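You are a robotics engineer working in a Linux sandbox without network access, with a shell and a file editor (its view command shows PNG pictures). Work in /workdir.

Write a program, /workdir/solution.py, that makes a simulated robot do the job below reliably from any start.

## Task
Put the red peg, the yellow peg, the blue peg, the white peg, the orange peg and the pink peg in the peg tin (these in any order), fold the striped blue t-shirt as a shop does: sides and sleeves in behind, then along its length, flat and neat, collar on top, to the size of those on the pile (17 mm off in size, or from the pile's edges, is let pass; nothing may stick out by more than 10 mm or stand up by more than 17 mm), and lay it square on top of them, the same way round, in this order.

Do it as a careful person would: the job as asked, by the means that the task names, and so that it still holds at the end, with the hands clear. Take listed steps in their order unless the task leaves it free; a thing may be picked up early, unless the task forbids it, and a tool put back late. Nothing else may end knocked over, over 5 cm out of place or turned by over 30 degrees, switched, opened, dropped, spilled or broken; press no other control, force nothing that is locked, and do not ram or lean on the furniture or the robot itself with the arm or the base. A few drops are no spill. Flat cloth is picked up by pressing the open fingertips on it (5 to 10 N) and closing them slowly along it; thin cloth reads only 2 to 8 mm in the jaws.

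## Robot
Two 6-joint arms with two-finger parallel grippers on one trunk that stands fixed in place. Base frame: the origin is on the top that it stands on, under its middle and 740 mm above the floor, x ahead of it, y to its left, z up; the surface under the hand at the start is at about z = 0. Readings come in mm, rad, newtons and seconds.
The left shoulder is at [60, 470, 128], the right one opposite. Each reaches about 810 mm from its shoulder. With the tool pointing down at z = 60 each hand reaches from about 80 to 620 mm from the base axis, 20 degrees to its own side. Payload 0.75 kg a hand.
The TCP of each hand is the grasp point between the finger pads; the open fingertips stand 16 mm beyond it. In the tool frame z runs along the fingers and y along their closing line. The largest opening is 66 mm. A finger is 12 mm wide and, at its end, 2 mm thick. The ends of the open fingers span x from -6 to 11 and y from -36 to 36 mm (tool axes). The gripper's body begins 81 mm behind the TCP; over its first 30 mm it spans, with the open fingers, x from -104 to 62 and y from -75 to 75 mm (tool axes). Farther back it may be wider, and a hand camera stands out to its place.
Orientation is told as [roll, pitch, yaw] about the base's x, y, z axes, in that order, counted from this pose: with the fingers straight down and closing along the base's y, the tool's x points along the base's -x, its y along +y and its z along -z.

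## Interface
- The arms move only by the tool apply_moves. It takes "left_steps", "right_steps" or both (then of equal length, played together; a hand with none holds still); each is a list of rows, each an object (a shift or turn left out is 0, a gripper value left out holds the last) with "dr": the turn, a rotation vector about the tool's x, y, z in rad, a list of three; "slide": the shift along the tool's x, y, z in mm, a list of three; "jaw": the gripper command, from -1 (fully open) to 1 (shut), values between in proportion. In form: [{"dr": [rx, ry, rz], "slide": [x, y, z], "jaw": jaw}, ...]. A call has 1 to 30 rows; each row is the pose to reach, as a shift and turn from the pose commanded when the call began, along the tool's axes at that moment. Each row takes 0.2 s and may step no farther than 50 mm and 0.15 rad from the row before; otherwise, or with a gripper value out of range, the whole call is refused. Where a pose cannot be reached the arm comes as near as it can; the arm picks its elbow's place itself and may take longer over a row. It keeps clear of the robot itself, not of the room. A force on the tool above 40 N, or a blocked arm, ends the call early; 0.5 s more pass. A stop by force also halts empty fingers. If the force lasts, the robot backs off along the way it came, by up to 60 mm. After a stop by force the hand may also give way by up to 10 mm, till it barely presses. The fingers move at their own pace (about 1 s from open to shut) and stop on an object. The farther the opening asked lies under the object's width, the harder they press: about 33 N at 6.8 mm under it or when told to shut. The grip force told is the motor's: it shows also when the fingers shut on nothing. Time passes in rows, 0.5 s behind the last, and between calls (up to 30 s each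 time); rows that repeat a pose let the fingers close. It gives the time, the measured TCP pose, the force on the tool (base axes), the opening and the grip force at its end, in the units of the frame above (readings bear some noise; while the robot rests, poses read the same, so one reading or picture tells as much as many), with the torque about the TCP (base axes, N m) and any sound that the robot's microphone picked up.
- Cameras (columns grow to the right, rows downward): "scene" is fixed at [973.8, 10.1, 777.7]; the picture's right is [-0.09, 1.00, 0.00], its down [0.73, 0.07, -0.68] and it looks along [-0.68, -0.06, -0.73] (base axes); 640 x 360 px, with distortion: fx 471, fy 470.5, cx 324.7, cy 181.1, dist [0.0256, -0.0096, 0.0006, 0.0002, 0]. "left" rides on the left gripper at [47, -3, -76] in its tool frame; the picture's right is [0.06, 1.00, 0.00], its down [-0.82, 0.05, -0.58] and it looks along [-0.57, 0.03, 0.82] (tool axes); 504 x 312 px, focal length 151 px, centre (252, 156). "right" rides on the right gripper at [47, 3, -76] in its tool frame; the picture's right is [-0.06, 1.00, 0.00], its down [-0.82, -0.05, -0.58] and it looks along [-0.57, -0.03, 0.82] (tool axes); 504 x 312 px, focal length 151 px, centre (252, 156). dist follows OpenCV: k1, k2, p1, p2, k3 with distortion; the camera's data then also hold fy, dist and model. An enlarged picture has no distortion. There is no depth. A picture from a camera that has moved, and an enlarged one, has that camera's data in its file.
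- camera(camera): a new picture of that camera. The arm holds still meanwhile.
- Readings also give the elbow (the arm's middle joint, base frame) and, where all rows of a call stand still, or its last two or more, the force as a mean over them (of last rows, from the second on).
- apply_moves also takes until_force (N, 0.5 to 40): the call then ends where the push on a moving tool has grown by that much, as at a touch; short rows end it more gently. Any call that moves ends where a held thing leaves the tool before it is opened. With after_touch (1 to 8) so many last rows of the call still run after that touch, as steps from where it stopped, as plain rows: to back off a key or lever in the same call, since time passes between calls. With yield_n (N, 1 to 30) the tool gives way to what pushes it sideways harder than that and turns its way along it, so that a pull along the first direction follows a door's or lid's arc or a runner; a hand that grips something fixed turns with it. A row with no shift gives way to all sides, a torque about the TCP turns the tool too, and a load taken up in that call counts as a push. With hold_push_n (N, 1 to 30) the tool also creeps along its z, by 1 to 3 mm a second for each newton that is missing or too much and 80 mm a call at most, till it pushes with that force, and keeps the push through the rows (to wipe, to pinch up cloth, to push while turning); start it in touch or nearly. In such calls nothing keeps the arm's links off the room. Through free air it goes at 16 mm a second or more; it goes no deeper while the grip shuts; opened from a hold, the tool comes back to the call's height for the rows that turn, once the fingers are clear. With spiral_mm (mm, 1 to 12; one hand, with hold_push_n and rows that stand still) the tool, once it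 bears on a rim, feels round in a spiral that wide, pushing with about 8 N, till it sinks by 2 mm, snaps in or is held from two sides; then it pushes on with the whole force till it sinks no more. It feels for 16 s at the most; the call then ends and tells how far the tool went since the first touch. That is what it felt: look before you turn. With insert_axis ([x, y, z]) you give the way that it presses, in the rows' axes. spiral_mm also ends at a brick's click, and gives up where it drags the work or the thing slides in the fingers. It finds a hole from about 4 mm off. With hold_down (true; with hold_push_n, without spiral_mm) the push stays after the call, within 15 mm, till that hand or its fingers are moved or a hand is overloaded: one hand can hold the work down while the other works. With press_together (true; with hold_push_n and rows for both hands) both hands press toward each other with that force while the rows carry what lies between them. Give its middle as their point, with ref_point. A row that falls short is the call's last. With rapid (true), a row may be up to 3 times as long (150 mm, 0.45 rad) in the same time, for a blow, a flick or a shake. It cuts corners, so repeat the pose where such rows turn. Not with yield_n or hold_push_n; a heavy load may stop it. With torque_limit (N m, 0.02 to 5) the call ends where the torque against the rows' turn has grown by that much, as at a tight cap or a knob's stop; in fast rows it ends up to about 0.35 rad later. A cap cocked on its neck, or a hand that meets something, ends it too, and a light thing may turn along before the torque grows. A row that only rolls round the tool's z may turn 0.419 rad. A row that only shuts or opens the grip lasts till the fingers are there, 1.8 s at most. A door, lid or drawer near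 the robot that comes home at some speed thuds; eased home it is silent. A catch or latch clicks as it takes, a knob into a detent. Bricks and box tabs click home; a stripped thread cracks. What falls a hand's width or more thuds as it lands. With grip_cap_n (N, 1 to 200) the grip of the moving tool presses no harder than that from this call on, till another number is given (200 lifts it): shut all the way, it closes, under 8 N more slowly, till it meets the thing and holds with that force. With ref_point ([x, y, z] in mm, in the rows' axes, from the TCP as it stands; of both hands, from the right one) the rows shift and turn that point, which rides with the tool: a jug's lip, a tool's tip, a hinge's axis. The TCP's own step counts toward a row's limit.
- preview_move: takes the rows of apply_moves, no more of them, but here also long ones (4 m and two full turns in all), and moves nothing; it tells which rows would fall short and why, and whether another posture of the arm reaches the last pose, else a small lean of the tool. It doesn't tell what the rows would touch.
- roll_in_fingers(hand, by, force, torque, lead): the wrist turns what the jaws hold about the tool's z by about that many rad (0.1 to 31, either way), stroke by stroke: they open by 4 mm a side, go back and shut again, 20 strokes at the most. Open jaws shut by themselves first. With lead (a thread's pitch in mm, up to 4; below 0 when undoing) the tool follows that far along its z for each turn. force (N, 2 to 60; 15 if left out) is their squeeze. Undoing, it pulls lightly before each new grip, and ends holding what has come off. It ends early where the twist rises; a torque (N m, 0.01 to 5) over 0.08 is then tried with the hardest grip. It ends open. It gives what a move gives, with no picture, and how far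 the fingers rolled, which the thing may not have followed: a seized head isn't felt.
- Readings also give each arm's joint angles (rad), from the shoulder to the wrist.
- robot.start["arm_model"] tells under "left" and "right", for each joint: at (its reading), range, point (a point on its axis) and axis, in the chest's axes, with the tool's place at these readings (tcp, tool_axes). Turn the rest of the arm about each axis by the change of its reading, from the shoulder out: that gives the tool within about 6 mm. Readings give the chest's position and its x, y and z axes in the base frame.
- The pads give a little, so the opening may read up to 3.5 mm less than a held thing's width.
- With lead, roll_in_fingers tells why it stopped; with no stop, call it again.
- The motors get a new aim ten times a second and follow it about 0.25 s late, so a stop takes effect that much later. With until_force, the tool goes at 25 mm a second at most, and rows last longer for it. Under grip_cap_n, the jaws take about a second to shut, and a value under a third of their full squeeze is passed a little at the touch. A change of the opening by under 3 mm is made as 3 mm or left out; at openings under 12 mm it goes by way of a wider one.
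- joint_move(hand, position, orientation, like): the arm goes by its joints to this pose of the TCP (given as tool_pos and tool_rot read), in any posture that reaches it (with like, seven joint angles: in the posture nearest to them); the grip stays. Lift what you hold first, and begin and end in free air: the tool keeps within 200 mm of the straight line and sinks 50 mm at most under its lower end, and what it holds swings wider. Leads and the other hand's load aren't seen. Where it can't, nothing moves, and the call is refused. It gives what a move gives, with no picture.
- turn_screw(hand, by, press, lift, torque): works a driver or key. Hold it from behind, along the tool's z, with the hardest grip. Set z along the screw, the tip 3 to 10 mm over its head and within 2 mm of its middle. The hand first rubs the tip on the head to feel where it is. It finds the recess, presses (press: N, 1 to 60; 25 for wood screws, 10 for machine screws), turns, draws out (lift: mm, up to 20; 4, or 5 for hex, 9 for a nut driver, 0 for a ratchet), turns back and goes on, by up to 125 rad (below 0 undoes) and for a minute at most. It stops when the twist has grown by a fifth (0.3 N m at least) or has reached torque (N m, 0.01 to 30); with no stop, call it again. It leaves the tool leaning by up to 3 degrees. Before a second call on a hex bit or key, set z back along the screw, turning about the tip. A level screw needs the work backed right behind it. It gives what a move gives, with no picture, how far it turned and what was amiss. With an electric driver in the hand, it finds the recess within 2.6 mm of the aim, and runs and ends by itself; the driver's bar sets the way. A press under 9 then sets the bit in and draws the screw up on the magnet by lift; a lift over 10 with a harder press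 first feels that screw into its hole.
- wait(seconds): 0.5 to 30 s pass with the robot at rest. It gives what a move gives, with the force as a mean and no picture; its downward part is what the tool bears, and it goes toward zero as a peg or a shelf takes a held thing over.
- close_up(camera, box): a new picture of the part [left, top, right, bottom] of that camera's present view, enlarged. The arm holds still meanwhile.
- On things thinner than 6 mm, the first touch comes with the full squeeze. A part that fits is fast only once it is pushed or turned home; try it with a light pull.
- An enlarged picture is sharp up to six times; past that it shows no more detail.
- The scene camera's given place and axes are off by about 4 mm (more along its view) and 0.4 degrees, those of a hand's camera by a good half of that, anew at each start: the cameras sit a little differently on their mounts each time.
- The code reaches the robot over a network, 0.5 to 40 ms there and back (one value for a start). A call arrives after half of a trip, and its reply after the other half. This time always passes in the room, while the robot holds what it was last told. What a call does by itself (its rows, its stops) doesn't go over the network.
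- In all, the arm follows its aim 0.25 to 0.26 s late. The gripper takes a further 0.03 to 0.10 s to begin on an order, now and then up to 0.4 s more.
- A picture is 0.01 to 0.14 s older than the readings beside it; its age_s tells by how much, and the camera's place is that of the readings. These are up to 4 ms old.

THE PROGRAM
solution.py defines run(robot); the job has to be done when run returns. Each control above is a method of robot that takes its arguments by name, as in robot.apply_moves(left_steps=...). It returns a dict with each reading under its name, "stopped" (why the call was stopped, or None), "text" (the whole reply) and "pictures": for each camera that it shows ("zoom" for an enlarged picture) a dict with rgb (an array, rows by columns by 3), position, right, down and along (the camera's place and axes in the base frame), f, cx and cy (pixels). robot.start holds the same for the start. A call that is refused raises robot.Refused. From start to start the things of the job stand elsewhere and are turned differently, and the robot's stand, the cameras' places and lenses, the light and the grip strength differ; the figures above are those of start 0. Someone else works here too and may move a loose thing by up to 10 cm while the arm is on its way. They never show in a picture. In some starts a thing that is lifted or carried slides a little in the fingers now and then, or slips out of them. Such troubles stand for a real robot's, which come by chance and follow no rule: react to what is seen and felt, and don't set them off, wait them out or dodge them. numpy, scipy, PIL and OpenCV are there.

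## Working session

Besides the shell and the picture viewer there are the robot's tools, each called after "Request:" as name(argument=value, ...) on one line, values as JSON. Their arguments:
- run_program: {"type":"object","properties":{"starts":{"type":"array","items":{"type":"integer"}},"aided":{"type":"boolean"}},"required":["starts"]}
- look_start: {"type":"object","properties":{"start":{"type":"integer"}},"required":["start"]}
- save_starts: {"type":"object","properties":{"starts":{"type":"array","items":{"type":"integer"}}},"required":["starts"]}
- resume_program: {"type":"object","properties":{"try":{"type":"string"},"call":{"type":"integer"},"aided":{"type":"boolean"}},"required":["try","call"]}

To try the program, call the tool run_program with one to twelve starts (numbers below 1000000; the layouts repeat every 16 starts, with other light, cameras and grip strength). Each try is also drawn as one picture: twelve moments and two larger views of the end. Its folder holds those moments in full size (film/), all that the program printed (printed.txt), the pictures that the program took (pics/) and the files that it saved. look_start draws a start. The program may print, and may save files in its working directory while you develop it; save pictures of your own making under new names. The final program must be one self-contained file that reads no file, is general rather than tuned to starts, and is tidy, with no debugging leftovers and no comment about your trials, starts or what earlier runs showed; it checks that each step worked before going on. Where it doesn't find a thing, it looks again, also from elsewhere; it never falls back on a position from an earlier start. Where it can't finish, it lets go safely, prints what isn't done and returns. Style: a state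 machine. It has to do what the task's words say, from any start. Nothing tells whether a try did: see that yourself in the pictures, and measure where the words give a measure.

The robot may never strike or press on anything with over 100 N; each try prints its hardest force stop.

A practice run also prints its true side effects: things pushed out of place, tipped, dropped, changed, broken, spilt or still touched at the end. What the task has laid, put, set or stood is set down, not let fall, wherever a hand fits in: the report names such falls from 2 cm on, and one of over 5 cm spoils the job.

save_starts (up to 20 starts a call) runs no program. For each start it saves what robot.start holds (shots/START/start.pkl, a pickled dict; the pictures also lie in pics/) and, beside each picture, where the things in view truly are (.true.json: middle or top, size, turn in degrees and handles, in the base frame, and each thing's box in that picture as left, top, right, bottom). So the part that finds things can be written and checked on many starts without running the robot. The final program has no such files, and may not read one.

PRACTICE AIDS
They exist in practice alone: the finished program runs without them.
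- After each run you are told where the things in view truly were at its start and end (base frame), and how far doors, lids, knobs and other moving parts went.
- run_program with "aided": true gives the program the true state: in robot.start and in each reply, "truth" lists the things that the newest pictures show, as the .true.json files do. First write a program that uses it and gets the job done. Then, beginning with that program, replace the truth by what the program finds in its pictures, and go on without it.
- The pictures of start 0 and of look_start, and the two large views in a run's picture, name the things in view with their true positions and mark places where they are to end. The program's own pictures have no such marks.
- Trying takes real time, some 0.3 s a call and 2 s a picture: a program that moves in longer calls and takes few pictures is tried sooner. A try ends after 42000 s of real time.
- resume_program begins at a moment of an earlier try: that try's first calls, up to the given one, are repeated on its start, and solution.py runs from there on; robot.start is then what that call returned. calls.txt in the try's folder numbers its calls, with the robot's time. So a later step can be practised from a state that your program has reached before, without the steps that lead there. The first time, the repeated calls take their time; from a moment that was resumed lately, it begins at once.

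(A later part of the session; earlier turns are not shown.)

```bash
cd /workdir; cat dev/parts/30_view.py dev/parts/40_shirt.py
```

```text
# ---------------------------------------------------------------- pictures

class View:
    """A picture and its camera."""

    def __init__(self, picture):
        self.picture = picture
        self.rgb = np.ascontiguousarray(picture["rgb"])
        self.position = np.array(picture["position"], float)
        self.axes = np.stack([picture["right"], picture["down"], picture["along"]], 1).astype(float)
        self.focal = np.array([picture["f"], picture.get("fy", picture["f"])], float)
        self.centre = np.array([picture["cx"], picture["cy"]], float) - 0.5
        self.dist = picture.get("dist")

    def placed(self, position, axes):
        view = View(self.picture)
        view.position, view.axes = position, axes
        return view

    def project(self, points):
        local = (np.asarray(points, float) - self.position) @ self.axes
        depth = np.maximum(local[..., 2], 1e-3)
        x, y = np.clip(local[..., 0] / depth, -3, 3), np.clip(local[..., 1] / depth, -3, 3)
        if self.dist is not None:
            k1, k2, p1, p2, k3 = self.dist[:5]
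            r2 = np.minimum(x * x + y * y, 2.0)
            gain = 1 + r2 * (k1 + r2 * (k2 + r2 * k3))
            x, y = (x * gain + 2 * p1 * x * y + p2 * (r2 + 2 * x * x),
                    y * gain + 2 * p2 * x * y + p1 * (r2 + 2 * y * y))
        pixels = np.stack([x, y], -1) * self.focal + self.centre
        return np.where(local[..., 2:] > 5, pixels, -99.0)

    def sample(self, image, points, free=None):
        """An image's values at these points in space, and where they are seen."""
        pixels = self.project(points).astype(np.float32)
        free = np.ones(image.shape[:2], np.float32) if free is None else free
        warp = lambda source: cv2.remap(source, pixels[..., 0], pixels[..., 1], cv2.INTER_LINEAR)
        return warp(image), warp(free) > 0.99


def past_fingers():
    """The part of a hand's picture that the open fingers leave free."""
    free = np.ones((312, 504), np.float32)
    finger = np.array([[206, 116], [207, 145], [160, 312], [0, 312], [0, 147], [70, 140], [130, 139]])
    cv2.fillPoly(free, [finger], 0.0)
    cv2.fillPoly(free, [np.c_[504 - finger[:, 0], finger[:, 1]]], 0.0)
    return cv2.erode(free, np.ones((7, 7), np.uint8))


PAST_FINGERS = past_fingers()


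def blue_and_wood(rgb):
    """How far each pixel is blue cloth, and how far wood; white is neither."""
    rgb = rgb.astype(np.float32)
    chroma = (rgb[..., 2] - rgb[..., 0]) / (rgb.sum(2) + 30)
    return np.dstack([np.clip((chroma - 0.02) / 0.14, 0, 1), np.clip((-chroma - 0.05) / 0.05, 0, 1)])


class Sheet:
    """A grid of points on a level plane: rows go along a frame's u, columns along its v."""

    def __init__(self, frame, u_range, v_range, step, z):
        self.frame, self.step, self.corner = frame, step, np.array([u_range[0], v_range[0]], float)
        self.u, self.v = np.meshgrid(np.arange(*u_range, step), np.arange(*v_range, step), indexing="ij")
        self.points = frame.origin + self.u[..., None] * frame.u + self.v[..., None] * frame.v + z * UP

    def draw(self, outline):
        """The share of each cell that a polygon, given in the frame, covers."""
        fine = np.zeros((4 * self.u.shape[0], 4 * self.u.shape[1]), np.uint8)
        cells = ((np.asarray(outline, float) - self.corner) / self.step * 4 + 1.5)[:, ::-1]
        cv2.fillPoly(fine, [np.round(cells * 16).astype(np.int32)], 255, shift=4)
        return cv2.resize(fine, self.u.shape[::-1], interpolation=cv2.INTER_AREA).astype(np.float32) / 255


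def register(view, free, sheet, pattern, usable):
    """The camera pose from which a picture fits a pattern on the table, and how sure that is."""
    image, start = blue_and_wood(view.rgb), view
    for blur in (24, 24, 18, 18, 12, 12, 12, 6, 6, 6, 3, 3, 3, 2, 2, 2):
        seen, known = view.sample(image, sheet.points, free)
        rays = sheet.points - view.position
        distance = np.linalg.norm(rays, axis=2)
        steepness = -rays[..., 2] / distance
        known = (known & usable & (steepness > 0.3)).astype(np.float32)
        smooth = lambda a: cv2.GaussianBlur(a, (0, 0), blur / sheet.step)
        cover = smooth(known)[..., None] + 1e-6
        a, b = smooth(seen * known[..., None]) / cover, smooth(pattern * known[..., None]) / cover
        du, dv = np.gradient((a + b) / (2 * sheet.step), axis=(0, 1))
        used = (known > 0) & (cover[..., 0] > 0.7) & ((du ** 2 + dv ** 2).sum(2) > 1e-6)
        if used.sum() < 300:
            return None
        ray = rays[used]
        slope = du[used][..., None] * sheet.frame.u + dv[used][..., None] * sheet.frame.v
        slope[..., 2] = -np.einsum("nck,nk->nc", slope, ray) / ray[:, 2:]
        jacobian = np.concatenate([slope, np.cross(ray[:, None], slope)], 2).reshape(-1, 6)
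        misfit = (a - b)[used]
        weight = (steepness[used] * 250 / np.maximum(distance[used], 200))[:, None] ** 2
        weight = (weight / (1 + (misfit / 0.25) ** 2)).ravel()
        information = jacobian.T @ (jacobian * weight[:, None])
        prior = np.diag([15.0 ** -2] * 3 + [0.08 ** -2] * 3) * 0.04 * (blur / sheet.step) ** 2
        moved = np.r_[view.position - start.position, turn_between(start.axes, view.axes)]
        change = np.linalg.solve(information + prior, jacobian.T @ (misfit.ravel() * weight) - prior @ moved)
        view = view.placed(view.position + change[:3], turn(change[3:]) @ view.axes)
    return view, information, float(np.sqrt(np.mean(misfit ** 2)))


# ---------------------------------------------------------------- the open shirt

# The shirt's frame: the origin is in the middle of the hem, u runs from the collar to the hem.
HALF_OUTLINE = np.array([[0, 166.5], [-260, 167.5], [-261.5, 170], [-249, 204], [-337, 259], [-341, 259.5],
                         [-346, 255], [-403, 157], [-436, 71], [-441, 64], [-450, 54.5], [-441, 39],
                         [-436.5, 20], [-435, 0]])
OUTLINE = np.vstack([HALF_OUTLINE, HALF_OUTLINE[-2::-1] * [1, -1]])
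STRIPES, STRIPE_WIDTH, STRIPE_REACH = -141.5 - 28.1 * np.arange(7), 14.7, 131.5
CLOTH_TOP = 2.5


def shirt_pattern(frame, step=2.0):
    """A sheet round the open shirt, what blue_and_wood gives on it, and the part worth comparing."""
    sheet = Sheet(frame, (-490, 40), (-300, 300), step, CLOTH_TOP)
    cloth = sheet.draw(OUTLINE)
    half = np.array([[-1, -1], [-1, 1], [1, 1], [1, -1]]) * [STRIPE_WIDTH / 2, STRIPE_REACH]
    white = sum(sheet.draw(half + [u, 0]) for u in STRIPES)
    near = cv2.dilate(cloth, np.ones((int(50 / step),) * 2, np.uint8)) > 0.5
    return sheet, np.dstack([cloth - white, 1 - cloth]), near


def find_open_shirt(view, free=None):
    """The frame of the open shirt in a picture and how well it fits (0 to 1), by trying all turns."""
    table = Sheet(Frame((0, 0), 0), (-200, 1000), (-700, 1000), 5.0, CLOTH_TOP)
    image, known = view.sample(blue_and_wood(view.rgb), table.points, free)
    image = (image[..., 0] - image[..., 1]) * known

    def match(yaw):
        sheet = Sheet(Frame((0, 0), 0), (-360, 360), (-360, 360), table.step, 0)
        spin = turn(np.radians(yaw) * UP)[:2, :2].T
        cloth = sheet.draw((OUTLINE + [225, 0]) @ spin)
        half = np.array([[-1, -1], [-1, 1], [1, 1], [1, -1]]) * [STRIPE_WIDTH / 2, STRIPE_REACH]
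        white = sum(sheet.draw((half + [u + 225, 0]) @ spin) for u in STRIPES)
        rim = cv2.dilate(cloth, np.ones((13, 13), np.uint8)) - cloth
        mask = cloth - 1.5 * white - rim
        _, score, _, (column, row) = cv2.minMaxLoc(cv2.matchTemplate(image, mask, cv2.TM_CCORR))
        middle = table.corner - sheet.corner + table.step * np.array([row, column])
        return score / (cloth - white + rim).sum(), yaw, tuple(middle)

    yaw = max(match(yaw) for yaw in np.arange(-180.0, 180.0, 6.0))[1]
    score, yaw, middle = max(match(yaw + d) for d in np.arange(-4.0, 4.1, 1.0))
    return Frame(middle, yaw).moved(225), score


def frame_seen_from(frame, view, fitted):
    """Where a frame lies if a camera stands as in view, given that it fits the frame from fitted."""
    points = []
    for point in (frame.point(-225 + u, v, CLOTH_TOP) for u in (-150, 150) for v in (-120, 120)):
        ray = view.axes @ fitted.axes.T @ (point - fitted.position)
        points.append(view.position + ray * (CLOTH_TOP - view.position[2]) / ray[2])
    along = points[2] + points[3] - points[0] - points[1]
    across = points[1] + points[3] - points[0] - points[2]
    return Frame(np.mean(points, 0), bearing(along + np.cross(across, UP))).moved(225)


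Sighting = namedtuple("Sighting", "side read told fitted information")


def calibrate(rig, sightings, shirt):
    """Fits both arms' errors and the shirt's place to the sightings; gives the shirt and the misfits."""
    spread = np.r_[np.tile(np.r_[np.radians([1.2, 0.6, 0.9, 3.0, 1.6, 1.6]), [2.5] * 3,
                                 [2.0] * 3, np.radians([0.3] * 3)], 2), 7.0, 7.0, np.radians(0.6)]
    floor = np.diag([0.7 ** 2] * 3 + [np.radians(0.12) ** 2] * 3)
    middle, x = shirt.point(-225, 0), np.zeros(len(spread))
    for _ in range(5):
        normal, gradient, misfits = np.diag(spread ** -2), -x / spread ** 2, []
        spin = turn(x[32] * UP)
        for s in sightings:
            arm, block = rig.arms[s.side], 15 * list(rig.arms).index(s.side)
            position = middle + spin @ (s.fitted.position - middle) + at(x[30:], 0)
            expected = arm.camera(s.read, s.told)
            error = np.r_[position - expected.position, turn_between(expected.axes, spin @ s.fitted.axes)]
            jacobian = np.zeros((6, len(x)))
            jacobian[:, block:block + 6] = arm.jacobian(s.read, s.told.position)
            jacobian[:3, block + 6:block + 9] = np.eye(3)
            jacobian[:3, block + 9:block + 12] = jacobian[3:, block + 12:block + 15] = s.read.R
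            jacobian[:2, 30:32] = -np.eye(2)
            jacobian[:, 32] = -np.r_[np.cross(UP, position - middle), UP]
            weight = np.linalg.inv(floor + 4.0 * np.linalg.inv(s.information))
            misfits.append(float(error @ weight @ error))
            weight /= 1 + misfits[-1] / 60
            normal += jacobian.T @ weight @ jacobian
            gradient += jacobian.T @ weight @ error
        x += np.linalg.solve(normal, gradient)
        for arm, values in zip(rig.arms.values(), (x[:15].copy(), x[15:30].copy())):
            arm.offsets, arm.shift, arm.mount = values[:6], values[6:9], values[9:]
    return Frame(middle[:2] + x[30:32], shirt.yaw + np.degrees(x[32])).moved(225), misfits
```

```bash
cd /workdir; cat dev/parts/50_survey.py dev/parts/60_strip.py dev/harness.py dev/build.py; ls dev/*.py
```

```text
# ---------------------------------------------------------------- finding the bearings

PARKED = {"left": Pose(np.array([300.0, 560.0, 230.0]), attitude(0)),
          "right": Pose(np.array([300.0, -500.0, 230.0]), attitude(0))}
LENS = np.array([47.0, 0.0, -92.0])      # a hand's camera, from its fingertips


def viewpoint(arm, target, height, yaw, lean=0.0):
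    """The pose that shows a target in the free part of the hand's picture, from this far above it."""
    R = attitude(yaw, lean)
    for _ in range(8):
        gaze = R @ [-0.16, 0.0, 1.0]
        pose = Pose(target + gaze * height / gaze[2] - R @ LENS, R)
        R = blend(pose, arm.within_reach(pose), 0.5).R
    return pose


def sight_shirt(rig, side, shirt):
    """Takes pictures of the open shirt from several poses of one hand and registers them."""
    arm, pattern, sightings = rig.arms[side], shirt_pattern(shirt), []
    near = 40.0 if side == "left" else -80.0
    for u, v, z, spin, lean in ((-240, near, 200, 0, 0), (-290, near, 150, 75, 0), (-180, near, 130, 30, 25),
                                (-160, near, 170, -40, 0), (-250, near, 130, -90, 0), (-300, near, 110, -30, 20)):
        target = shirt.point(u, v)
        toward = bearing(target - arm.shoulder)
        for angle in np.arange(lean, 50.0, 3.0):
            R = attitude(toward + spin, angle, toward)
            gaze = R @ [-0.2, 0.0, 1.0]
            pose = Pose(target + gaze * z / gaze[2], R)
            if arm.stretch(pose) < MOST_STRETCH - 10:
                break
        try:
            rig.jump(side, pose)
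        except rig.robot.Refused:
            continue
        told = rig.picture(side)
        fit = register(told, PAST_FINGERS, *pattern)
        if fit is not None and fit[2] < 0.3:
            sightings.append(Sighting(side, rig.read(side), told, fit[0], fit[1]))
    return sightings


# ---------------------------------------------------------------- the folded shirt

def overhead(views, sheet, classify):
    """What the views show on a sheet, each point from the camera most nearly above it."""
    best, steepest = None, np.zeros(sheet.u.shape)
    for view in views:
        seen, known = view.sample(classify(view.rgb), sheet.points, PAST_FINGERS)
        rays = view.position - sheet.points
        steepness = known * rays[..., 2] / np.linalg.norm(rays, axis=2)
        best = seen if best is None else np.where((steepness > steepest)[..., None], seen, best)
        steepest = np.maximum(steepness, steepest)
    return best, steepest > 0


def largest_blob(mask):
    count, labels, stats, _ = cv2.connectedComponentsWithStats(mask.astype(np.uint8))
    if count < 2:
        raise Trouble("the shirt is not where it was laid")
    contours, _ = cv2.findContours((labels == 1 + np.argmax(stats[1:, 4])).astype(np.uint8),
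                                   cv2.RETR_EXTERNAL, cv2.CHAIN_APPROX_NONE)
    return cv2.fillPoly(np.zeros(mask.shape, np.uint8), contours, 1) > 0


def extents(blob, values):
    """The least and the greatest value in each row of a blob."""
    return np.where(blob, values, np.inf).min(1), np.where(blob, values, -np.inf).max(1)


Strip = namedtuple("Strip", "frame length width right left")


def measure_strip(views, frame):
    """The shirt with its sides folded in: its frame, its size and the run of its two edges."""
    for _ in range(2):
        sheet = Sheet(frame, (-490, 35), (-160, 160), 1.0, 9.0)
        seen, known = overhead(views, sheet, blue_and_wood)
        blob = largest_blob(known & (seen[..., 1] < 0.5))
        u = sheet.u[:, 0]
        right, left = extents(blob, sheet.v)
        rows = (u > -385) & (u < -40) & blob.any(1)
        if rows.sum() < 200:
            raise Trouble("the shirt does not lie at full length")
        slope, middle = np.polyfit(u[rows], (left[rows] + right[rows]) / 2, 1)
        neck, hem = (np.median(ends[np.abs(sheet.v[0] - middle - slope * end) < 25])
                     for ends, end in zip(extents(blob.T, sheet.u.T), (-435, 0)))
        shift = (neck + 435 + hem) / 2
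        frame = frame.moved(shift, middle + slope * shift, np.degrees(np.arctan(slope)))
    rows = (u > -385) & (u < -8)
    return Strip(frame, hem - neck, float(np.median((left - right)[rows])), right[rows], left[rows])
import os,pickle,time,re,sys
sys.path.insert(0,'/workdir/dev')
from core import *
np.set_printoptions(precision=1,suppress=True,linewidth=200)
T0=time.time()
def number(): return int(re.search(r'start(\d+)',os.getcwd()).group(1))
def log(*a):
    with open('log.txt','a') as f: print(*a,file=f)
def state(rig,tag,sides=('left','right')):
    for s in sides:
        p=rig.pose(s);g=rig.goal(s)
        log(f"{tag} t={rig.reply['clock']} rt={time.time()-T0:.0f} {s[0]} p={p.p} e={p.p-g.p} er={np.degrees(turn_between(g.R,p.R))} F={np.array(rig.reply[s+'_contact_force'])} w={rig.width(s)}")
def snap(rig,c=(340,100,60),half=380,tag=''):
    v=View(rig.cam); uv=v.project(np.array(c,float)); d=(np.array(c)-v.position)@v.axes[:,2]
    w=min(half*v.focal[0]/d,320);h=w*9/16
    u=np.clip(uv[0],w,640-w); vv=np.clip(uv[1],h,360-h)
    r=rig.robot.close_up(camera='scene',box=[int(u-w),int(vv-h),int(u+w),int(vv+h)])
    truth(r,tag)
def truth(r,tag=''):
    for t in r.get('truth') or []:
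        if 'striped' in t['name']: log('  T',tag,'top',t['top_z'],'open',t['lies_open'],'own',np.array(t['own_corners']).astype(int).tolist(),'neck',t['neck'],{k:v for k,v in t.items() if k not in('name','box','centre','top_z','lies_open','own_corners','neck','corners')} or '')
def setup(robot):
    rig=Rig(robot); rig.cam=robot.start['pictures']['scene']; fn=f'/workdir/dev/cache/{number()%16}.pkl'
    if os.path.exists(fn):
        (o,y),vals=pickle.load(open(fn,'rb')); shirt=Frame(o,y)
        for a,v in zip(rig.arms.values(),vals): a.offsets,a.shift,a.mount=v
    else:
        park(rig); v=rig.picture('scene'); f,sc=find_open_shirt(v); f=frame_seen_from(f,v,register(v,None,*shirt_pattern(f))[0]); S=[]
        for s in rig.arms:
            S+=sight_shirt(rig,s,f); rig.jump(s,PARKED[s])
        shirt,m=calibrate(rig,S,f); log('cal',len(S),np.array(m),shirt.origin,shirt.yaw)
        pickle.dump(((shirt.origin,shirt.yaw),[(a.offsets,a.shift,a.mount) for a in rig.arms.values()]),open(fn,'wb'))
    for a in rig.arms.values(): log('  ',np.degrees(a.offsets),a.shift,a.mount[:3])
    for s in rig.arms: rig.arms[s].goal=rig.pose(s)
    return rig,shirt
def keep(rig,name,extra=None):
    pickle.dump((rig.arms,rig.cam,extra),open(name+'.pkl','wb')); log('keep',name,'t',rig.reply['clock'])
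def restore(robot,fn):
    rig=Rig(robot); rig.arms,rig.cam,extra=pickle.load(open(fn,'rb')); return rig,extra
def raised(pose,dz): return Pose(pose.p+dz*UP,pose.R)
def travel(rig,s,p):
    try: rig.jump(s,p)
    except rig.robot.Refused as e:
        log('jump refused',s,str(e)[:100]); rig.go({s:[p]},pace=45)
def pinch(rig,poses,opening=66,press=7,rows=8,shot=False,wiggle=1.0,jump=True):
    if jump:
        for s,p in poses.items(): travel(rig,s,raised(p,70))
    else: rig.go({s:[Step(raised(p,70),opening)] for s,p in poses.items()},pace=45)
    rig.go({s:[Step(raised(p,12),opening),Step(raised(p,12),opening)] for s,p in poses.items()},pace=20); state(rig,'over',poses)
    for s,p in poses.items():
        e=p.p+12*UP-rig.pose(s).p; rig.arms[s].trim[:2]+=0.8*e[:2]
    rig.play({s:[Step(raised(p,5)),Step(p),Step(p,None,press/2),Step(p,None,press),Step(p,None,press)] for s,p in poses.items()}); state(rig,'press',poses)
    if shot:
        for s in poses: rig.picture(s)
    rig.play({s:[Step(p,o,press+wiggle*(i%2-0.5)) for i,o in enumerate(np.linspace(opening,0,rows+1)[1:])]+[Step(p,None,press/2)] for s,p in poses.items()}); state(rig,'shut',poses)
    if shot:
        for s in poses: rig.picture(s)
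def release(rig,sides,opening=66,dz=80):
    rig.play({s:[Step(rig.goal(s),opening)] for s in sides})
    rig.go({s:[raised(rig.goal(s),dz)] for s in sides},pace=20)
def park(rig):
    for s in rig.arms: travel(rig,s,PARKED[s])
def pinch_pose(arm,point,yaw,least=-50):
    best=None
    for dy in np.arange(-45,46,3.):
        for lean in np.arange(least,51,2.):
            cost=(dy/12)**2+(lean/35)**2
            if best and cost>=best[0]: continue
            pose=Pose(point,attitude(yaw+dy,lean))
            if arm.stretch(pose)<=MOST_STRETCH: best=(cost,pose,yaw+dy,lean)
    log('  pinch pose',arm.side,point,np.array(best[2:])); return best[1]
def views(rig,poses,name=None):
    rig.go({s:[p,p] for s,p in poses.items()},pace=45)
    out=[]
    for s in poses:
        told=rig.picture(s); out.append(rig.arms[s].camera(rig.read(s),told))
    if name: pickle.dump(out,open(name+'.views','wb'))
    return out
import traceback
def guarded(f):
    def run(robot):
        try: f(robot)
        except Exception as e:
            log(traceback.format_exc()); print('EXC',repr(e)[:200])
    return run
def alltruth(rig,tag=''):
    r=rig.robot.camera(camera='scene')
    for t in r['truth']:
        if 'folded' in t['name']: log('  P',tag,t['name'],t['centre'],t['yaw'])
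    truth(r,tag)
import glob,sys
src=''.join(open(f).read() for f in sorted(glob.glob('/workdir/dev/parts/*.py')))
open('/workdir/dev/core.py','w').write(src)
if len(sys.argv)>1:
    extra=''.join('\n\n'+open('/workdir/dev/'+f).read() for f in sys.argv[1:] if f!='final')
    open('/workdir/solution.py','w').write(src+extra)
dev/build.py
dev/cal1.py
dev/cal2.py
dev/cal3.py
dev/core.py
dev/dry.py
dev/harness.py
dev/kin.py
dev/lib0.py
dev/mont.py
dev/ortho.py
dev/reg.py
dev/sag.py
dev/tmpl.py
dev/top.py
```

```bash
cd /workdir; cat solution.py; cat dev/dry.py dev/mont.py dev/top.py
```

```text
import sys; sys.path.insert(0,'/workdir/dev')
from harness import *
W=Frame((555,58),0)
def zlay(rig,shirt,kind,sweep,op=40,zr=184,vg=-84):
    A=rig.arms; U={'right':-403,'left':-22}
    P={s:pinch_pose(A[s],shirt.point(u,vg,3),shirt.yaw) for s,u in U.items()}
    travel(rig,'left',Pose(np.array([450.,200,200]),attitude(0)))
    pinch(rig,dict(right=P['right'],left=P['left']),op,rows=5)
    R={'right':attitude(0),'left':attitude(0,44)}; T={'right':-2,'left':2}
    def go(*w,pace=30,f=W): rig.go({s:[Pose(f.point(U[s]+T[s],v,z),R[s]) for v,z in w] for s in U},pace=pace)
    rig.go({s:[raised(P[s],10),Pose(shirt.point(U[s]+T[s],vg+10,110),P[s].R)] for s in U})
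    end=-73; vr=end+zr+5; top=362
    if kind=='a': go((-95,280),(-115,top),(-115,top),(-115,top)); w=[(-105,338),(-60,320),(-20,285),(vr,zr)]
    if kind=='b': go((-95,280),(-115,top)); w=[(vr,zr)]
    if kind=='c': go((-95,280),(-105,top),(-105,top)); w=[(-95,338),(-60,320),(vr+30,zr-35),(vr-5,zr)]
    go(*w,pace=22); state(rig,'turn')
    go((end+72,75),(end+18,22),(end,12),pace=22); state(rig,'laid')
    rig.play({s:[Step(rig.goal(s),op)] for s in U})
    if sweep: go((end-22,14),pace=12)
    go((end-(22 if sweep else 0),90))
def slide(rig,a,b,z,press=6,name=''):
    L='left'; P=lambda f,z:Pose(f.point(0,0,z),attitude(f.yaw))
    rig.go({L:[Step(P(a,z+70),66)]},pace=45); rig.go({L:[P(a,z+12),P(a,z+12)]},pace=25)
    rig.arms[L].trim[:2]+=0.8*(P(a,z).p-rig.pose(L).p)[:2]
    rig.play({L:[Step(P(a,z),None,p) for p in (0,press/2,press,press)]}); state(rig,'on',[L])
    rig.go({L:[Step(P(b,z),None,press)]*2},pace=22); state(rig,'slid',[L])
    rig.go({L:[P(b,z+6),P(b,z+70)]},pace=25); rig.arms[L].trim[:]=0
def half(rig,strip,pile,op,drag,sweep,u=-203):
    A=rig.arms; g=strip.width/2-22; V={'right':-g,'left':g}; f=strip.frame
    Rf=lambda f:{'right':attitude(f.yaw+84,48),'left':attitude(f.yaw-90,26)}
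    P={s:Pose(f.point(u,V[s],6),Rf(f)[s]) for s in V}
    pinch(rig,P,op,rows=5,jump=False)
    def go(f,*w,pace=25): rig.go({s:[Pose(f.point(a,V[s]*(1+2/g),z),Rf(f)[s]) for a,z in w] for s in V},pace=pace)
    go(f,(u,20),(u-20,130),(u-40,240),pace=30)
    e=95; s0=e-190-drag
    go(pile,(s0-15,42+235),(s0-15,42+235),pace=30); state(rig,'top'); snap(rig,pile.point(-100,0,150),300)
    go(pile,(s0+15,42+200),(e-105-drag*.15,42+115),(e-25,42+38),(e,42+24),pace=20); state(rig,'laid'); snap(rig,pile.point(0,0,60),250)
    rig.play({s:[Step(rig.goal(s),op)] for s in V})
    if sweep: go(pile,(e+25,42+27),pace=12)
    go(pile,(e+(25 if sweep else 0),42+100))
def inspect(rig,pile,name):
    A=rig.arms
    v=views(rig,{'left':viewpoint(A['left'],pile.point(0,0,60),320,pile.yaw-45),'right':Pose(np.array([330.,-100,200]),attitude(60,20))},name)
    snap(rig,pile.point(0,0,50),200); alltruth(rig,name)
@guarded
def run(robot):
    rig,shirt=setup(robot); k=number()//16; A=rig.arms; home=Frame((354,550),16)
    kind,zs,op,drag,hs=[('a',1,50,45,1),('b',1,50,10,1),('c',1,50,85,1),('a',0,40,45,0),('b',0,40,85,1),('c',0,50,45,0)][k]
    zlay(rig,shirt,kind,zs)
    vs=views(rig,{'left':viewpoint(A['left'],W.point(-220,30,9),290,-90,18),'right':viewpoint(A['right'],W.point(-220,-30,9),290,90,18)},'strip'); snap(rig)
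    strip=measure_strip(vs,W) if not os.getcwd().startswith('/tmp/tmp') else Strip(W,435,182,np.zeros(400),np.zeros(400))
    log('strip',strip.frame.origin,round(strip.frame.yaw,1),strip.length,strip.width,strip.right[::40],strip.left[::40]); keep(rig,'b',strip)
    views(rig,{'left':viewpoint(A['left'],home.point(0,0,40),330,0)},'home')
    near=Frame((285,strip.frame.point(-220,strip.width/2+122)[1]),0)
    slide(rig,home,near,36)
    views(rig,{'left':viewpoint(A['left'],near.point(0,0,40),330,-45)},'near'); alltruth(rig,'near'); keep(rig,'c',(strip,near))
    half(rig,strip,near,op,drag,hs); inspect(rig,near,'packet'); keep(rig,'d',near)
    if k in (0,1,2): slide(rig,near,home,48,5+k); inspect(rig,home,'back')
"""dry.py start [start...] : runs solution.py against a kinematic stand-in to catch crashes and reach trouble"""
import sys,os,pickle,runpy,tempfile,json,numpy as np,copy
from scipy.spatial.transform import Rotation as Ro
sys.path.insert(0,'/workdir/dev'); import core
FD=np.diag([-1.,1,-1]); SH={'left':np.array([60,470,128.]),'right':np.array([60,-470,128.])}
class Fake:
    class Refused(Exception): pass
    def __init__(s,n):
        s.start=pickle.load(open(f'/workdir/shots/{n%16}/start.pkl','rb')); s.t=0; s.calls=0; s.pics=0
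        s.P={h:(np.array(s.start[h+'_tool_pos'],float),Ro.from_euler('xyz',s.start[h+'_tool_rot']).as_matrix()@FD) for h in SH}; s.w={h:66. for h in SH}
        import glob
        tj=json.load(open(glob.glob(f'/workdir/shots/{n%16}/pics/*scene.true.json')[0])); s.truth=tj if isinstance(tj,list) else next(v for v in tj.values() if isinstance(v,list))
        s.start['truth']=s.truth
    def rep(s):
        s.calls+=1; r={'stopped':None,'text':'','clock':round(s.t,1),'pictures':{},'truth':s.truth}
        for h,(p,R) in s.P.items():
            A=core.Arm(h); q=core.Pose(p+16*R[:,2],R); p,R=A.bent(q,A.sag(q)); p=p-16*R[:,2]
            r[h+'_tool_pos']=p.tolist(); r[h+'_tool_rot']=Ro.from_matrix(R@FD).as_euler('xyz').tolist(); r[h+'_contact_force']=[0,0,0]; r[h+'_gripper_width']=max(s.w[h],4.5); r[h+'_gripper_force']=0
        return r
    def chk(s,h,p,R):
        w=p-200*R[:,2]; d=np.linalg.norm(w-SH[h])
        if d>600: print('  REACH',s.calls,h,p.round(),round(d))
        low=min((p+R@[x,y,-81])[2] for x in(-104,62) for y in(-75,75))
        if low<0: print('  BODY LOW',s.calls,h,p.round(),round(low))
    def apply_moves(s,left_steps=None,right_steps=None,**k):
        n=0
        for h,st in(('left',left_steps),('right',right_steps)):
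            if not st: continue
            assert 1<=len(st)<=30; n=len(st); p0,R0=s.P[h]; lp,lR=p0,R0
            for r in st:
                p=p0+R0@np.array(r.get('slide',[0,0,0])); R=R0@Ro.from_rotvec(r.get('dr',[0,0,0])).as_matrix()
                assert np.linalg.norm(p-lp)<=50 and Ro.from_matrix(R@lR.T).magnitude()<=.15
                s.chk(h,p,R); lp,lR=p,R
                if 'jaw' in r: s.w[h]=33*(1-r['jaw'])
            s.P[h]=(lp,lR)
        s.t+=.2*n+.5; return s.rep()
    def joint_move(s,hand,position,orientation,like=None):
        s.P[hand]=(np.array(position),Ro.from_euler('xyz',orientation).as_matrix()@FD); s.chk(hand,*s.P[hand]); s.t+=2; return s.rep()
    def wait(s,seconds): s.t+=seconds; return s.rep()
    def camera(s,camera): r=s.rep(); s.pics+=1; r['pictures']={camera:s.start['pictures'][camera]}; return r
    def close_up(s,camera,box): r=s.rep(); s.pics+=1; r['pictures']={'zoom':s.start['pictures'][camera]}; return r
for n in map(int,sys.argv[1:]):
    d=tempfile.mkdtemp(suffix=f'_start{n}'); os.chdir(d); f=Fake(n)
    runpy.run_path('/workdir/solution.py')['run'](f); print(n,'ok',f.calls,'calls',round(f.t),'s',f.pics,'pics',d)
import sys,glob,cv2,numpy as np,os
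# mont.py run [pattern] [cols] [width] [first] [last]
run=sys.argv[1]
if run=='last': run=sorted(glob.glob('/workdir/runs/*'))[-1]
elif not os.path.isdir(run): run=sorted(glob.glob('/workdir/runs/%s*'%run))[0]
pat=sys.argv[2] if len(sys.argv)>2 else 'pics/*.png'
cols=int(sys.argv[3]) if len(sys.argv)>3 else 3
W=int(sys.argv[4]) if len(sys.argv)>4 else 480
fs=[f for f in sorted(glob.glob(run+'/'+pat)) if not os.path.basename(f).startswith('000_')]
if len(sys.argv)>5: fs=fs[int(sys.argv[5]):int(sys.argv[6]) if len(sys.argv)>6 else None]
ims=[]
H=None
for f in fs:
    im=cv2.imread(f)
    if H is None: H=int(W*im.shape[0]/im.shape[1])
    im=cv2.resize(im,(W,H),interpolation=cv2.INTER_AREA)
    cv2.putText(im,os.path.basename(f)[:-4],(3,14),0,0.5,(0,255,255),1,cv2.LINE_AA); ims.append(im)
while len(ims)%cols: ims.append(np.zeros_like(ims[0]))
cv2.imwrite('/workdir/dev/m.png',np.vstack([np.hstack(ims[i:i+cols]) for i in range(0,len(ims),cols)]))
print(run,len(fs))
"""top.py out cx cy half z pic... : top-down views with a 20 mm grid ticks"""
import sys,json,cv2,numpy as np,glob
from core import *
def load(f):
    d=json.load(open(f[:-4]+'.json')); d['rgb']=cv2.imread(f)[...,::-1]; return View(d)
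def top(f,cx,cy,hx,hy,z,k=1.0):
    v=load(f); sh=Sheet(Frame((cx,cy),0),(-hx,hx),(-hy,hy),1/k,z); im=v.sample(v.rgb,sh.points)[0][...,::-1].copy()
    for y in range(int(np.ceil((cy-hy)/50)*50),int(cy+hy),50):
        c=int((y-cy+hy)*k); cv2.line(im,(c,0),(c,8),(0,0,255)); cv2.putText(im,str(y),(c-10,20),0,.35,(0,0,0))
        for x in range(int(np.ceil((cx-hx)/50)*50),int(cx+hx),50): cv2.circle(im,(c,int((x-cx+hx)*k)),1,(0,0,255),-1)
    for x in range(int(np.ceil((cx-hx)/50)*50),int(cx+hx),50): cv2.putText(im,str(x),(0,int((x-cx+hx)*k)+4),0,.35,(0,0,0))
    cv2.putText(im,f.split('/')[-3][4:]+' '+f.split('/')[-1][:3],(3,im.shape[0]-5),0,.45,(0,0,0)); return im
if __name__=='__main__':
    cx,cy,hx,hy,z,k=map(float,sys.argv[1:7]); fs=[]
    for a in sys.argv[7:]:
        r,i=a.split(':') if ':' in a else (a,'-1'); fs.append(sorted(glob.glob(f'/workdir/runs/{r}/pics/*zoom.png'))[int(i)])
    cv2.imwrite('/workdir/dev/m.png',np.hstack([top(f,cx,cy,hx,hy,z,k) for f in fs]))
```

Request:
run_program(starts=[12,28,44,60,76,92], aided=true)

```text
start 12: the program ran to its end; ended at 81 s after 54 calls; force stops 0; side effects: wl pile was pushed out of place; picture: runs/011_start12/film.png
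truly, at the start (base frame, mm): peg middle [578.0, -381.0, 8.0], turned 97.0 degrees; tin top [244.0, -294.0, 4.0], turned 93.0 degrees; peg middle [569.0, -241.0, 8.0], turned -92.0 degrees; peg middle [377.0, -272.0, 8.0], turned 120.0 degrees; peg middle [512.0, -274.0, 8.0], turned 120.0 degrees; peg middle [462.0, -386.0, 8.0], turned -113.0 degrees; peg middle [406.0, -155.0, 8.0], turned 101.0 degrees; striped blue t-shirt middle [334.0, 100.0, 2.0], its own corners (two of the hem, then the upper outer ends) [[565.0, -67.0, 2.0], [566.0, 266.0, 2.0], [219.0, 352.0, 3.0], [219.0, -152.0, 3.0]], the middle of its top edge [131.0, 100.0, 2.0], 100% lying open; folded cream t-shirt middle [354.0, 540.0, 31.0], turned 106.0 degrees; peg tin middle [244.0, -294.0, 25.0], turned 93.0 degrees; folded red t-shirt middle [345.0, 529.0, 10.0], turned 104.0 degrees
truly, at the end (base frame, mm): peg middle [578.0, -381.0, 8.0], turned 97.0 degrees; tin top [244.0, -294.0, 4.0], turned 93.0 degrees; peg middle [569.0, -241.0, 8.0], turned -92.0 degrees; peg middle [377.0, -272.0, 8.0], turned 120.0 degrees; peg middle [512.0, -274.0, 8.0], turned 120.0 degrees; peg middle [462.0, -386.0, 8.0], turned -113.0 degrees; peg middle [406.0, -155.0, 8.0], turned 101.0 degrees; striped blue t-shirt middle [332.0, 367.0, 36.0], its own corners (two of the hem, then the upper outer ends) [[259.0, 318.0, 48.0], [252.0, 397.0, 30.0], [266.0, 349.0, 47.0], [262.0, 407.0, 38.0]], the middle of its top edge [218.0, 374.0, 34.0], 23% lying open; peg tin middle [244.0, -294.0, 25.0], turned 93.0 degrees; folded cream t-shirt middle [285.0, 271.0, 31.0], turned 89.0 degrees; folded red t-shirt middle [275.0, 269.0, 10.0], turned 86.0 degrees

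start 28: the program ran to its end; ended at 79 s after 54 calls; force stops 0; side effects: wl pile was pushed out of place; picture: runs/011_start28/film.png
truly, at the start (base frame, mm): peg middle [578.0, -381.0, 8.0], turned 97.0 degrees; tin top [244.0, -294.0, 4.0], turned 93.0 degrees; peg middle [569.0, -241.0, 8.0], turned -92.0 degrees; peg middle [377.0, -272.0, 8.0], turned 120.0 degrees; peg middle [512.0, -274.0, 8.0], turned 120.0 degrees; peg middle [462.0, -386.0, 8.0], turned -113.0 degrees; peg middle [406.0, -155.0, 8.0], turned 101.0 degrees; striped blue t-shirt middle [334.0, 100.0, 2.0], its own corners (two of the hem, then the upper outer ends) [[565.0, -67.0, 2.0], [566.0, 266.0, 2.0], [219.0, 352.0, 3.0], [219.0, -152.0, 3.0]], the middle of its top edge [131.0, 100.0, 2.0], 100% lying open; folded cream t-shirt middle [354.0, 540.0, 31.0], turned 106.0 degrees; folded red t-shirt middle [345.0, 529.0, 10.0], turned 104.0 degrees; peg tin middle [244.0, -294.0, 25.0], turned 93.0 degrees
truly, at the end (base frame, mm): peg middle [578.0, -381.0, 8.0], turned 97.0 degrees; tin top [244.0, -294.0, 4.0], turned 93.0 degrees; peg middle [569.0, -241.0, 8.0], turned -92.0 degrees; peg middle [377.0, -272.0, 8.0], turned 120.0 degrees; peg middle [512.0, -274.0, 8.0], turned 120.0 degrees; peg middle [462.0, -386.0, 8.0], turned -113.0 degrees; peg middle [406.0, -155.0, 8.0], turned 101.0 degrees; striped blue t-shirt middle [322.0, 346.0, 39.0], its own corners (two of the hem, then the upper outer ends) [[257.0, 227.0, 49.0], [262.0, 400.0, 39.0], [248.0, 366.0, 47.0], [230.0, 312.0, 44.0]], the middle of its top edge [206.0, 382.0, 42.0], 28% lying open; peg tin middle [244.0, -294.0, 25.0], turned 93.0 degrees; folded cream t-shirt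 middle [284.0, 269.0, 31.0], turned 89.0 degrees; folded red t-shirt middle [275.0, 268.0, 10.0], turned 86.0 degrees

start 44: the program ran to its end; ended at 80 s after 54 calls; force stops 0; side effects: wl pile was pushed out of place; wl pile was pushed out of place; picture: runs/011_start44/film.png
truly, at the start (base frame, mm): peg middle [578.0, -381.0, 8.0], turned 97.0 degrees; tin top [244.0, -294.0, 4.0], turned 93.0 degrees; peg middle [569.0, -241.0, 8.0], turned -92.0 degrees; peg middle [377.0, -272.0, 8.0], turned 120.0 degrees; peg middle [512.0, -274.0, 8.0], turned 120.0 degrees; peg middle [462.0, -386.0, 8.0], turned -113.0 degrees; peg middle [406.0, -155.0, 8.0], turned 101.0 degrees; striped blue t-shirt middle [334.0, 100.0, 2.0], its own corners (two of the hem, then the upper outer ends) [[565.0, -67.0, 2.0], [566.0, 266.0, 2.0], [219.0, 352.0, 3.0], [219.0, -152.0, 3.0]], the middle of its top edge [131.0, 100.0, 2.0], 100% lying open; folded cream t-shirt middle [354.0, 540.0, 31.0], turned 106.0 degrees; folded red t-shirt middle [345.0, 529.0, 10.0], turned 104.0 degrees; peg tin middle [244.0, -294.0, 25.0], turned 93.0 degrees
truly, at the end (base frame, mm): peg middle [578.0, -381.0, 8.0], turned 97.0 degrees; tin top [244.0, -294.0, 4.0], turned 93.0 degrees; peg middle [569.0, -241.0, 8.0], turned -92.0 degrees; peg middle [377.0, -272.0, 8.0], turned 120.0 degrees; peg middle [512.0, -274.0, 8.0], turned 120.0 degrees; peg middle [462.0, -386.0, 8.0], turned -113.0 degrees; peg middle [406.0, -155.0, 8.0], turned 101.0 degrees; striped blue t-shirt middle [333.0, 412.0, 34.0], its own corners (two of the hem, then the upper outer ends) [[260.0, 307.0, 50.0], [245.0, 447.0, 26.0], [276.0, 392.0, 42.0], [273.0, 462.0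, 20.0]], the middle of its top edge [229.0, 419.0, 26.0], 24% lying open; peg tin middle [244.0, -294.0, 25.0], turned 93.0 degrees; folded red t-shirt middle [287.0, 317.0, 10.0], turned 91.0 degrees; folded cream t-shirt middle [285.0, 273.0, 31.0], turned 90.0 degrees

start 60: the program ran to its end; ended at 65 s after 42 calls; force stops 0; side effects: wl pile was pushed out of place; wl pile was pushed out of place; picture: runs/011_start60/film.png
truly, at the start (base frame, mm): peg middle [578.0, -381.0, 8.0], turned 97.0 degrees; tin top [244.0, -294.0, 4.0], turned 93.0 degrees; peg middle [569.0, -241.0, 8.0], turned -92.0 degrees; peg middle [377.0, -272.0, 8.0], turned 120.0 degrees; peg middle [512.0, -274.0, 8.0], turned 120.0 degrees; peg middle [462.0, -386.0, 8.0], turned -113.0 degrees; peg middle [406.0, -155.0, 8.0], turned 101.0 degrees; striped blue t-shirt middle [334.0, 100.0, 2.0], its own corners (two of the hem, then the upper outer ends) [[565.0, -67.0, 2.0], [566.0, 266.0, 2.0], [219.0, 352.0, 3.0], [219.0, -152.0, 3.0]], the middle of its top edge [131.0, 100.0, 2.0], 100% lying open; folded cream t-shirt middle [354.0, 540.0, 31.0], turned 106.0 degrees; folded red t-shirt middle [345.0, 529.0, 10.0], turned 104.0 degrees; peg tin middle [244.0, -294.0, 25.0], turned 93.0 degrees
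truly, at the end (base frame, mm): peg middle [578.0, -381.0, 8.0], turned 97.0 degrees; tin top [244.0, -294.0, 4.0], turned 93.0 degrees; peg middle [569.0, -241.0, 8.0], turned -92.0 degrees; peg middle [377.0, -272.0, 8.0], turned 120.0 degrees; peg middle [512.0, -274.0, 8.0], turned 120.0 degrees; peg middle [462.0, -386.0, 8.0], turned -113.0 degrees; peg middle [406.0, -155.0, 8.0], turned 101.0 degrees; striped blue t-shirt middle [293.0, 257.0, 53.0], its own corners (two of the hem, then the upper outer ends) [[218.0, 189.0, 44.0], [235.0, 330.0, 49.0], [215.0, 242.0, 46.0], [201.0, 246.0, 43.0]], the middle of its top edge [172.0, 267.0, 43.0], 32% lying open; folded cream t-shirt middle [285.0, 270.0, 31.0], turned 90.0 degrees; peg tin middle [244.0, -294.0, 25.0], turned 93.0 degrees; folded red t-shirt middle [288.0, 319.0, 10.0], turned 91.0 degrees

start 76: the program ran to its end; ended at 66 s after 43 calls; force stops 0; side effects: wl pile was pushed out of place; picture: runs/011_start76/film.png
truly, at the start (base frame, mm): peg middle [578.0, -381.0, 8.0], turned 97.0 degrees; tin top [244.0, -294.0, 4.0], turned 93.0 degrees; peg middle [569.0, -241.0, 8.0], turned -92.0 degrees; peg middle [377.0, -272.0, 8.0], turned 120.0 degrees; peg middle [512.0, -274.0, 8.0], turned 120.0 degrees; peg middle [462.0, -386.0, 8.0], turned -113.0 degrees; peg middle [406.0, -155.0, 8.0], turned 101.0 degrees; striped blue t-shirt middle [334.0, 100.0, 2.0], its own corners (two of the hem, then the upper outer ends) [[565.0, -67.0, 2.0], [566.0, 266.0, 2.0], [219.0, 352.0, 3.0], [219.0, -152.0, 3.0]], the middle of its top edge [131.0, 100.0, 2.0], 100% lying open; peg tin middle [244.0, -294.0, 25.0], turned 93.0 degrees
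truly, at the end (base frame, mm): peg middle [578.0, -381.0, 8.0], turned 97.0 degrees; tin top [244.0, -294.0, 4.0], turned 93.0 degrees; peg middle [569.0, -241.0, 8.0], turned -92.0 degrees; peg middle [377.0, -272.0, 8.0], turned 120.0 degrees; peg middle [512.0, -274.0, 8.0], turned 120.0 degrees; peg middle [462.0, -386.0, 8.0], turned -113.0 degrees; peg middle [406.0, -155.0, 8.0], turned 101.0 degrees; striped blue t-shirt middle [290.0, 262.0, 51.0], its own corners (two of the hem, then the upper outer ends) [[224.0, 200.0, 46.0], [228.0, 361.0, 43.0], [178.0, 319.0, 43.0], [197.0, 224.0, 43.0]], the middle of its top edge [167.0, 253.0, 39.0], 35% lying open; folded cream t-shirt middle [286.0, 275.0, 31.0], turned 89.0 degrees; peg tin middle [244.0, -294.0, 25.0], turned 93.0 degrees; folded red t-shirt middle [276.0, 274.0, 10.0], turned 86.0 degrees

start 92: the program ran to its end; ended at 66 s after 42 calls; force stops 0; side effects: wl pile was pushed out of place; picture: runs/011_start92/film.png
truly, at the start (base frame, mm): peg middle [578.0, -381.0, 8.0], turned 97.0 degrees; tin top [244.0, -294.0, 4.0], turned 93.0 degrees; peg middle [569.0, -241.0, 8.0], turned -92.0 degrees; peg middle [377.0, -272.0, 8.0], turned 120.0 degrees; peg middle [512.0, -274.0, 8.0], turned 120.0 degrees; peg middle [462.0, -386.0, 8.0], turned -113.0 degrees; peg middle [406.0, -155.0, 8.0], turned 101.0 degrees; striped blue t-shirt middle [334.0, 100.0, 2.0], its own corners (two of the hem, then the upper outer ends) [[565.0, -67.0, 2.0], [566.0, 266.0, 2.0], [219.0, 352.0, 3.0], [219.0, -152.0, 3.0]], the middle of its top edge [131.0, 100.0, 2.0], 100% lying open; folded cream t-shirt middle [354.0, 540.0, 31.0], turned 106.0 degrees; folded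 red t-shirt middle [345.0, 529.0, 10.0], turned 104.0 degrees; peg tin middle [244.0, -294.0, 25.0], turned 93.0 degrees
truly, at the end (base frame, mm): peg middle [578.0, -381.0, 8.0], turned 97.0 degrees; tin top [244.0, -294.0, 4.0], turned 93.0 degrees; peg middle [569.0, -241.0, 8.0], turned -92.0 degrees; peg middle [377.0, -272.0, 8.0], turned 120.0 degrees; peg middle [512.0, -274.0, 8.0], turned 120.0 degrees; peg middle [462.0, -386.0, 8.0], turned -113.0 degrees; peg middle [406.0, -155.0, 8.0], turned 101.0 degrees; striped blue t-shirt middle [298.0, 259.0, 53.0], its own corners (two of the hem, then the upper outer ends) [[237.0, 209.0, 52.0], [232.0, 299.0, 47.0], [234.0, 245.0, 44.0], [201.0, 247.0, 43.0]], the middle of its top edge [174.0, 272.0, 43.0], 32% lying open; folded cream t-shirt middle [286.0, 274.0, 31.0], turned 91.0 degrees; peg tin middle [244.0, -294.0, 25.0], turned 93.0 degrees; folded red t-shirt middle [276.0, 271.0, 10.0], turned 88.0 degrees
```

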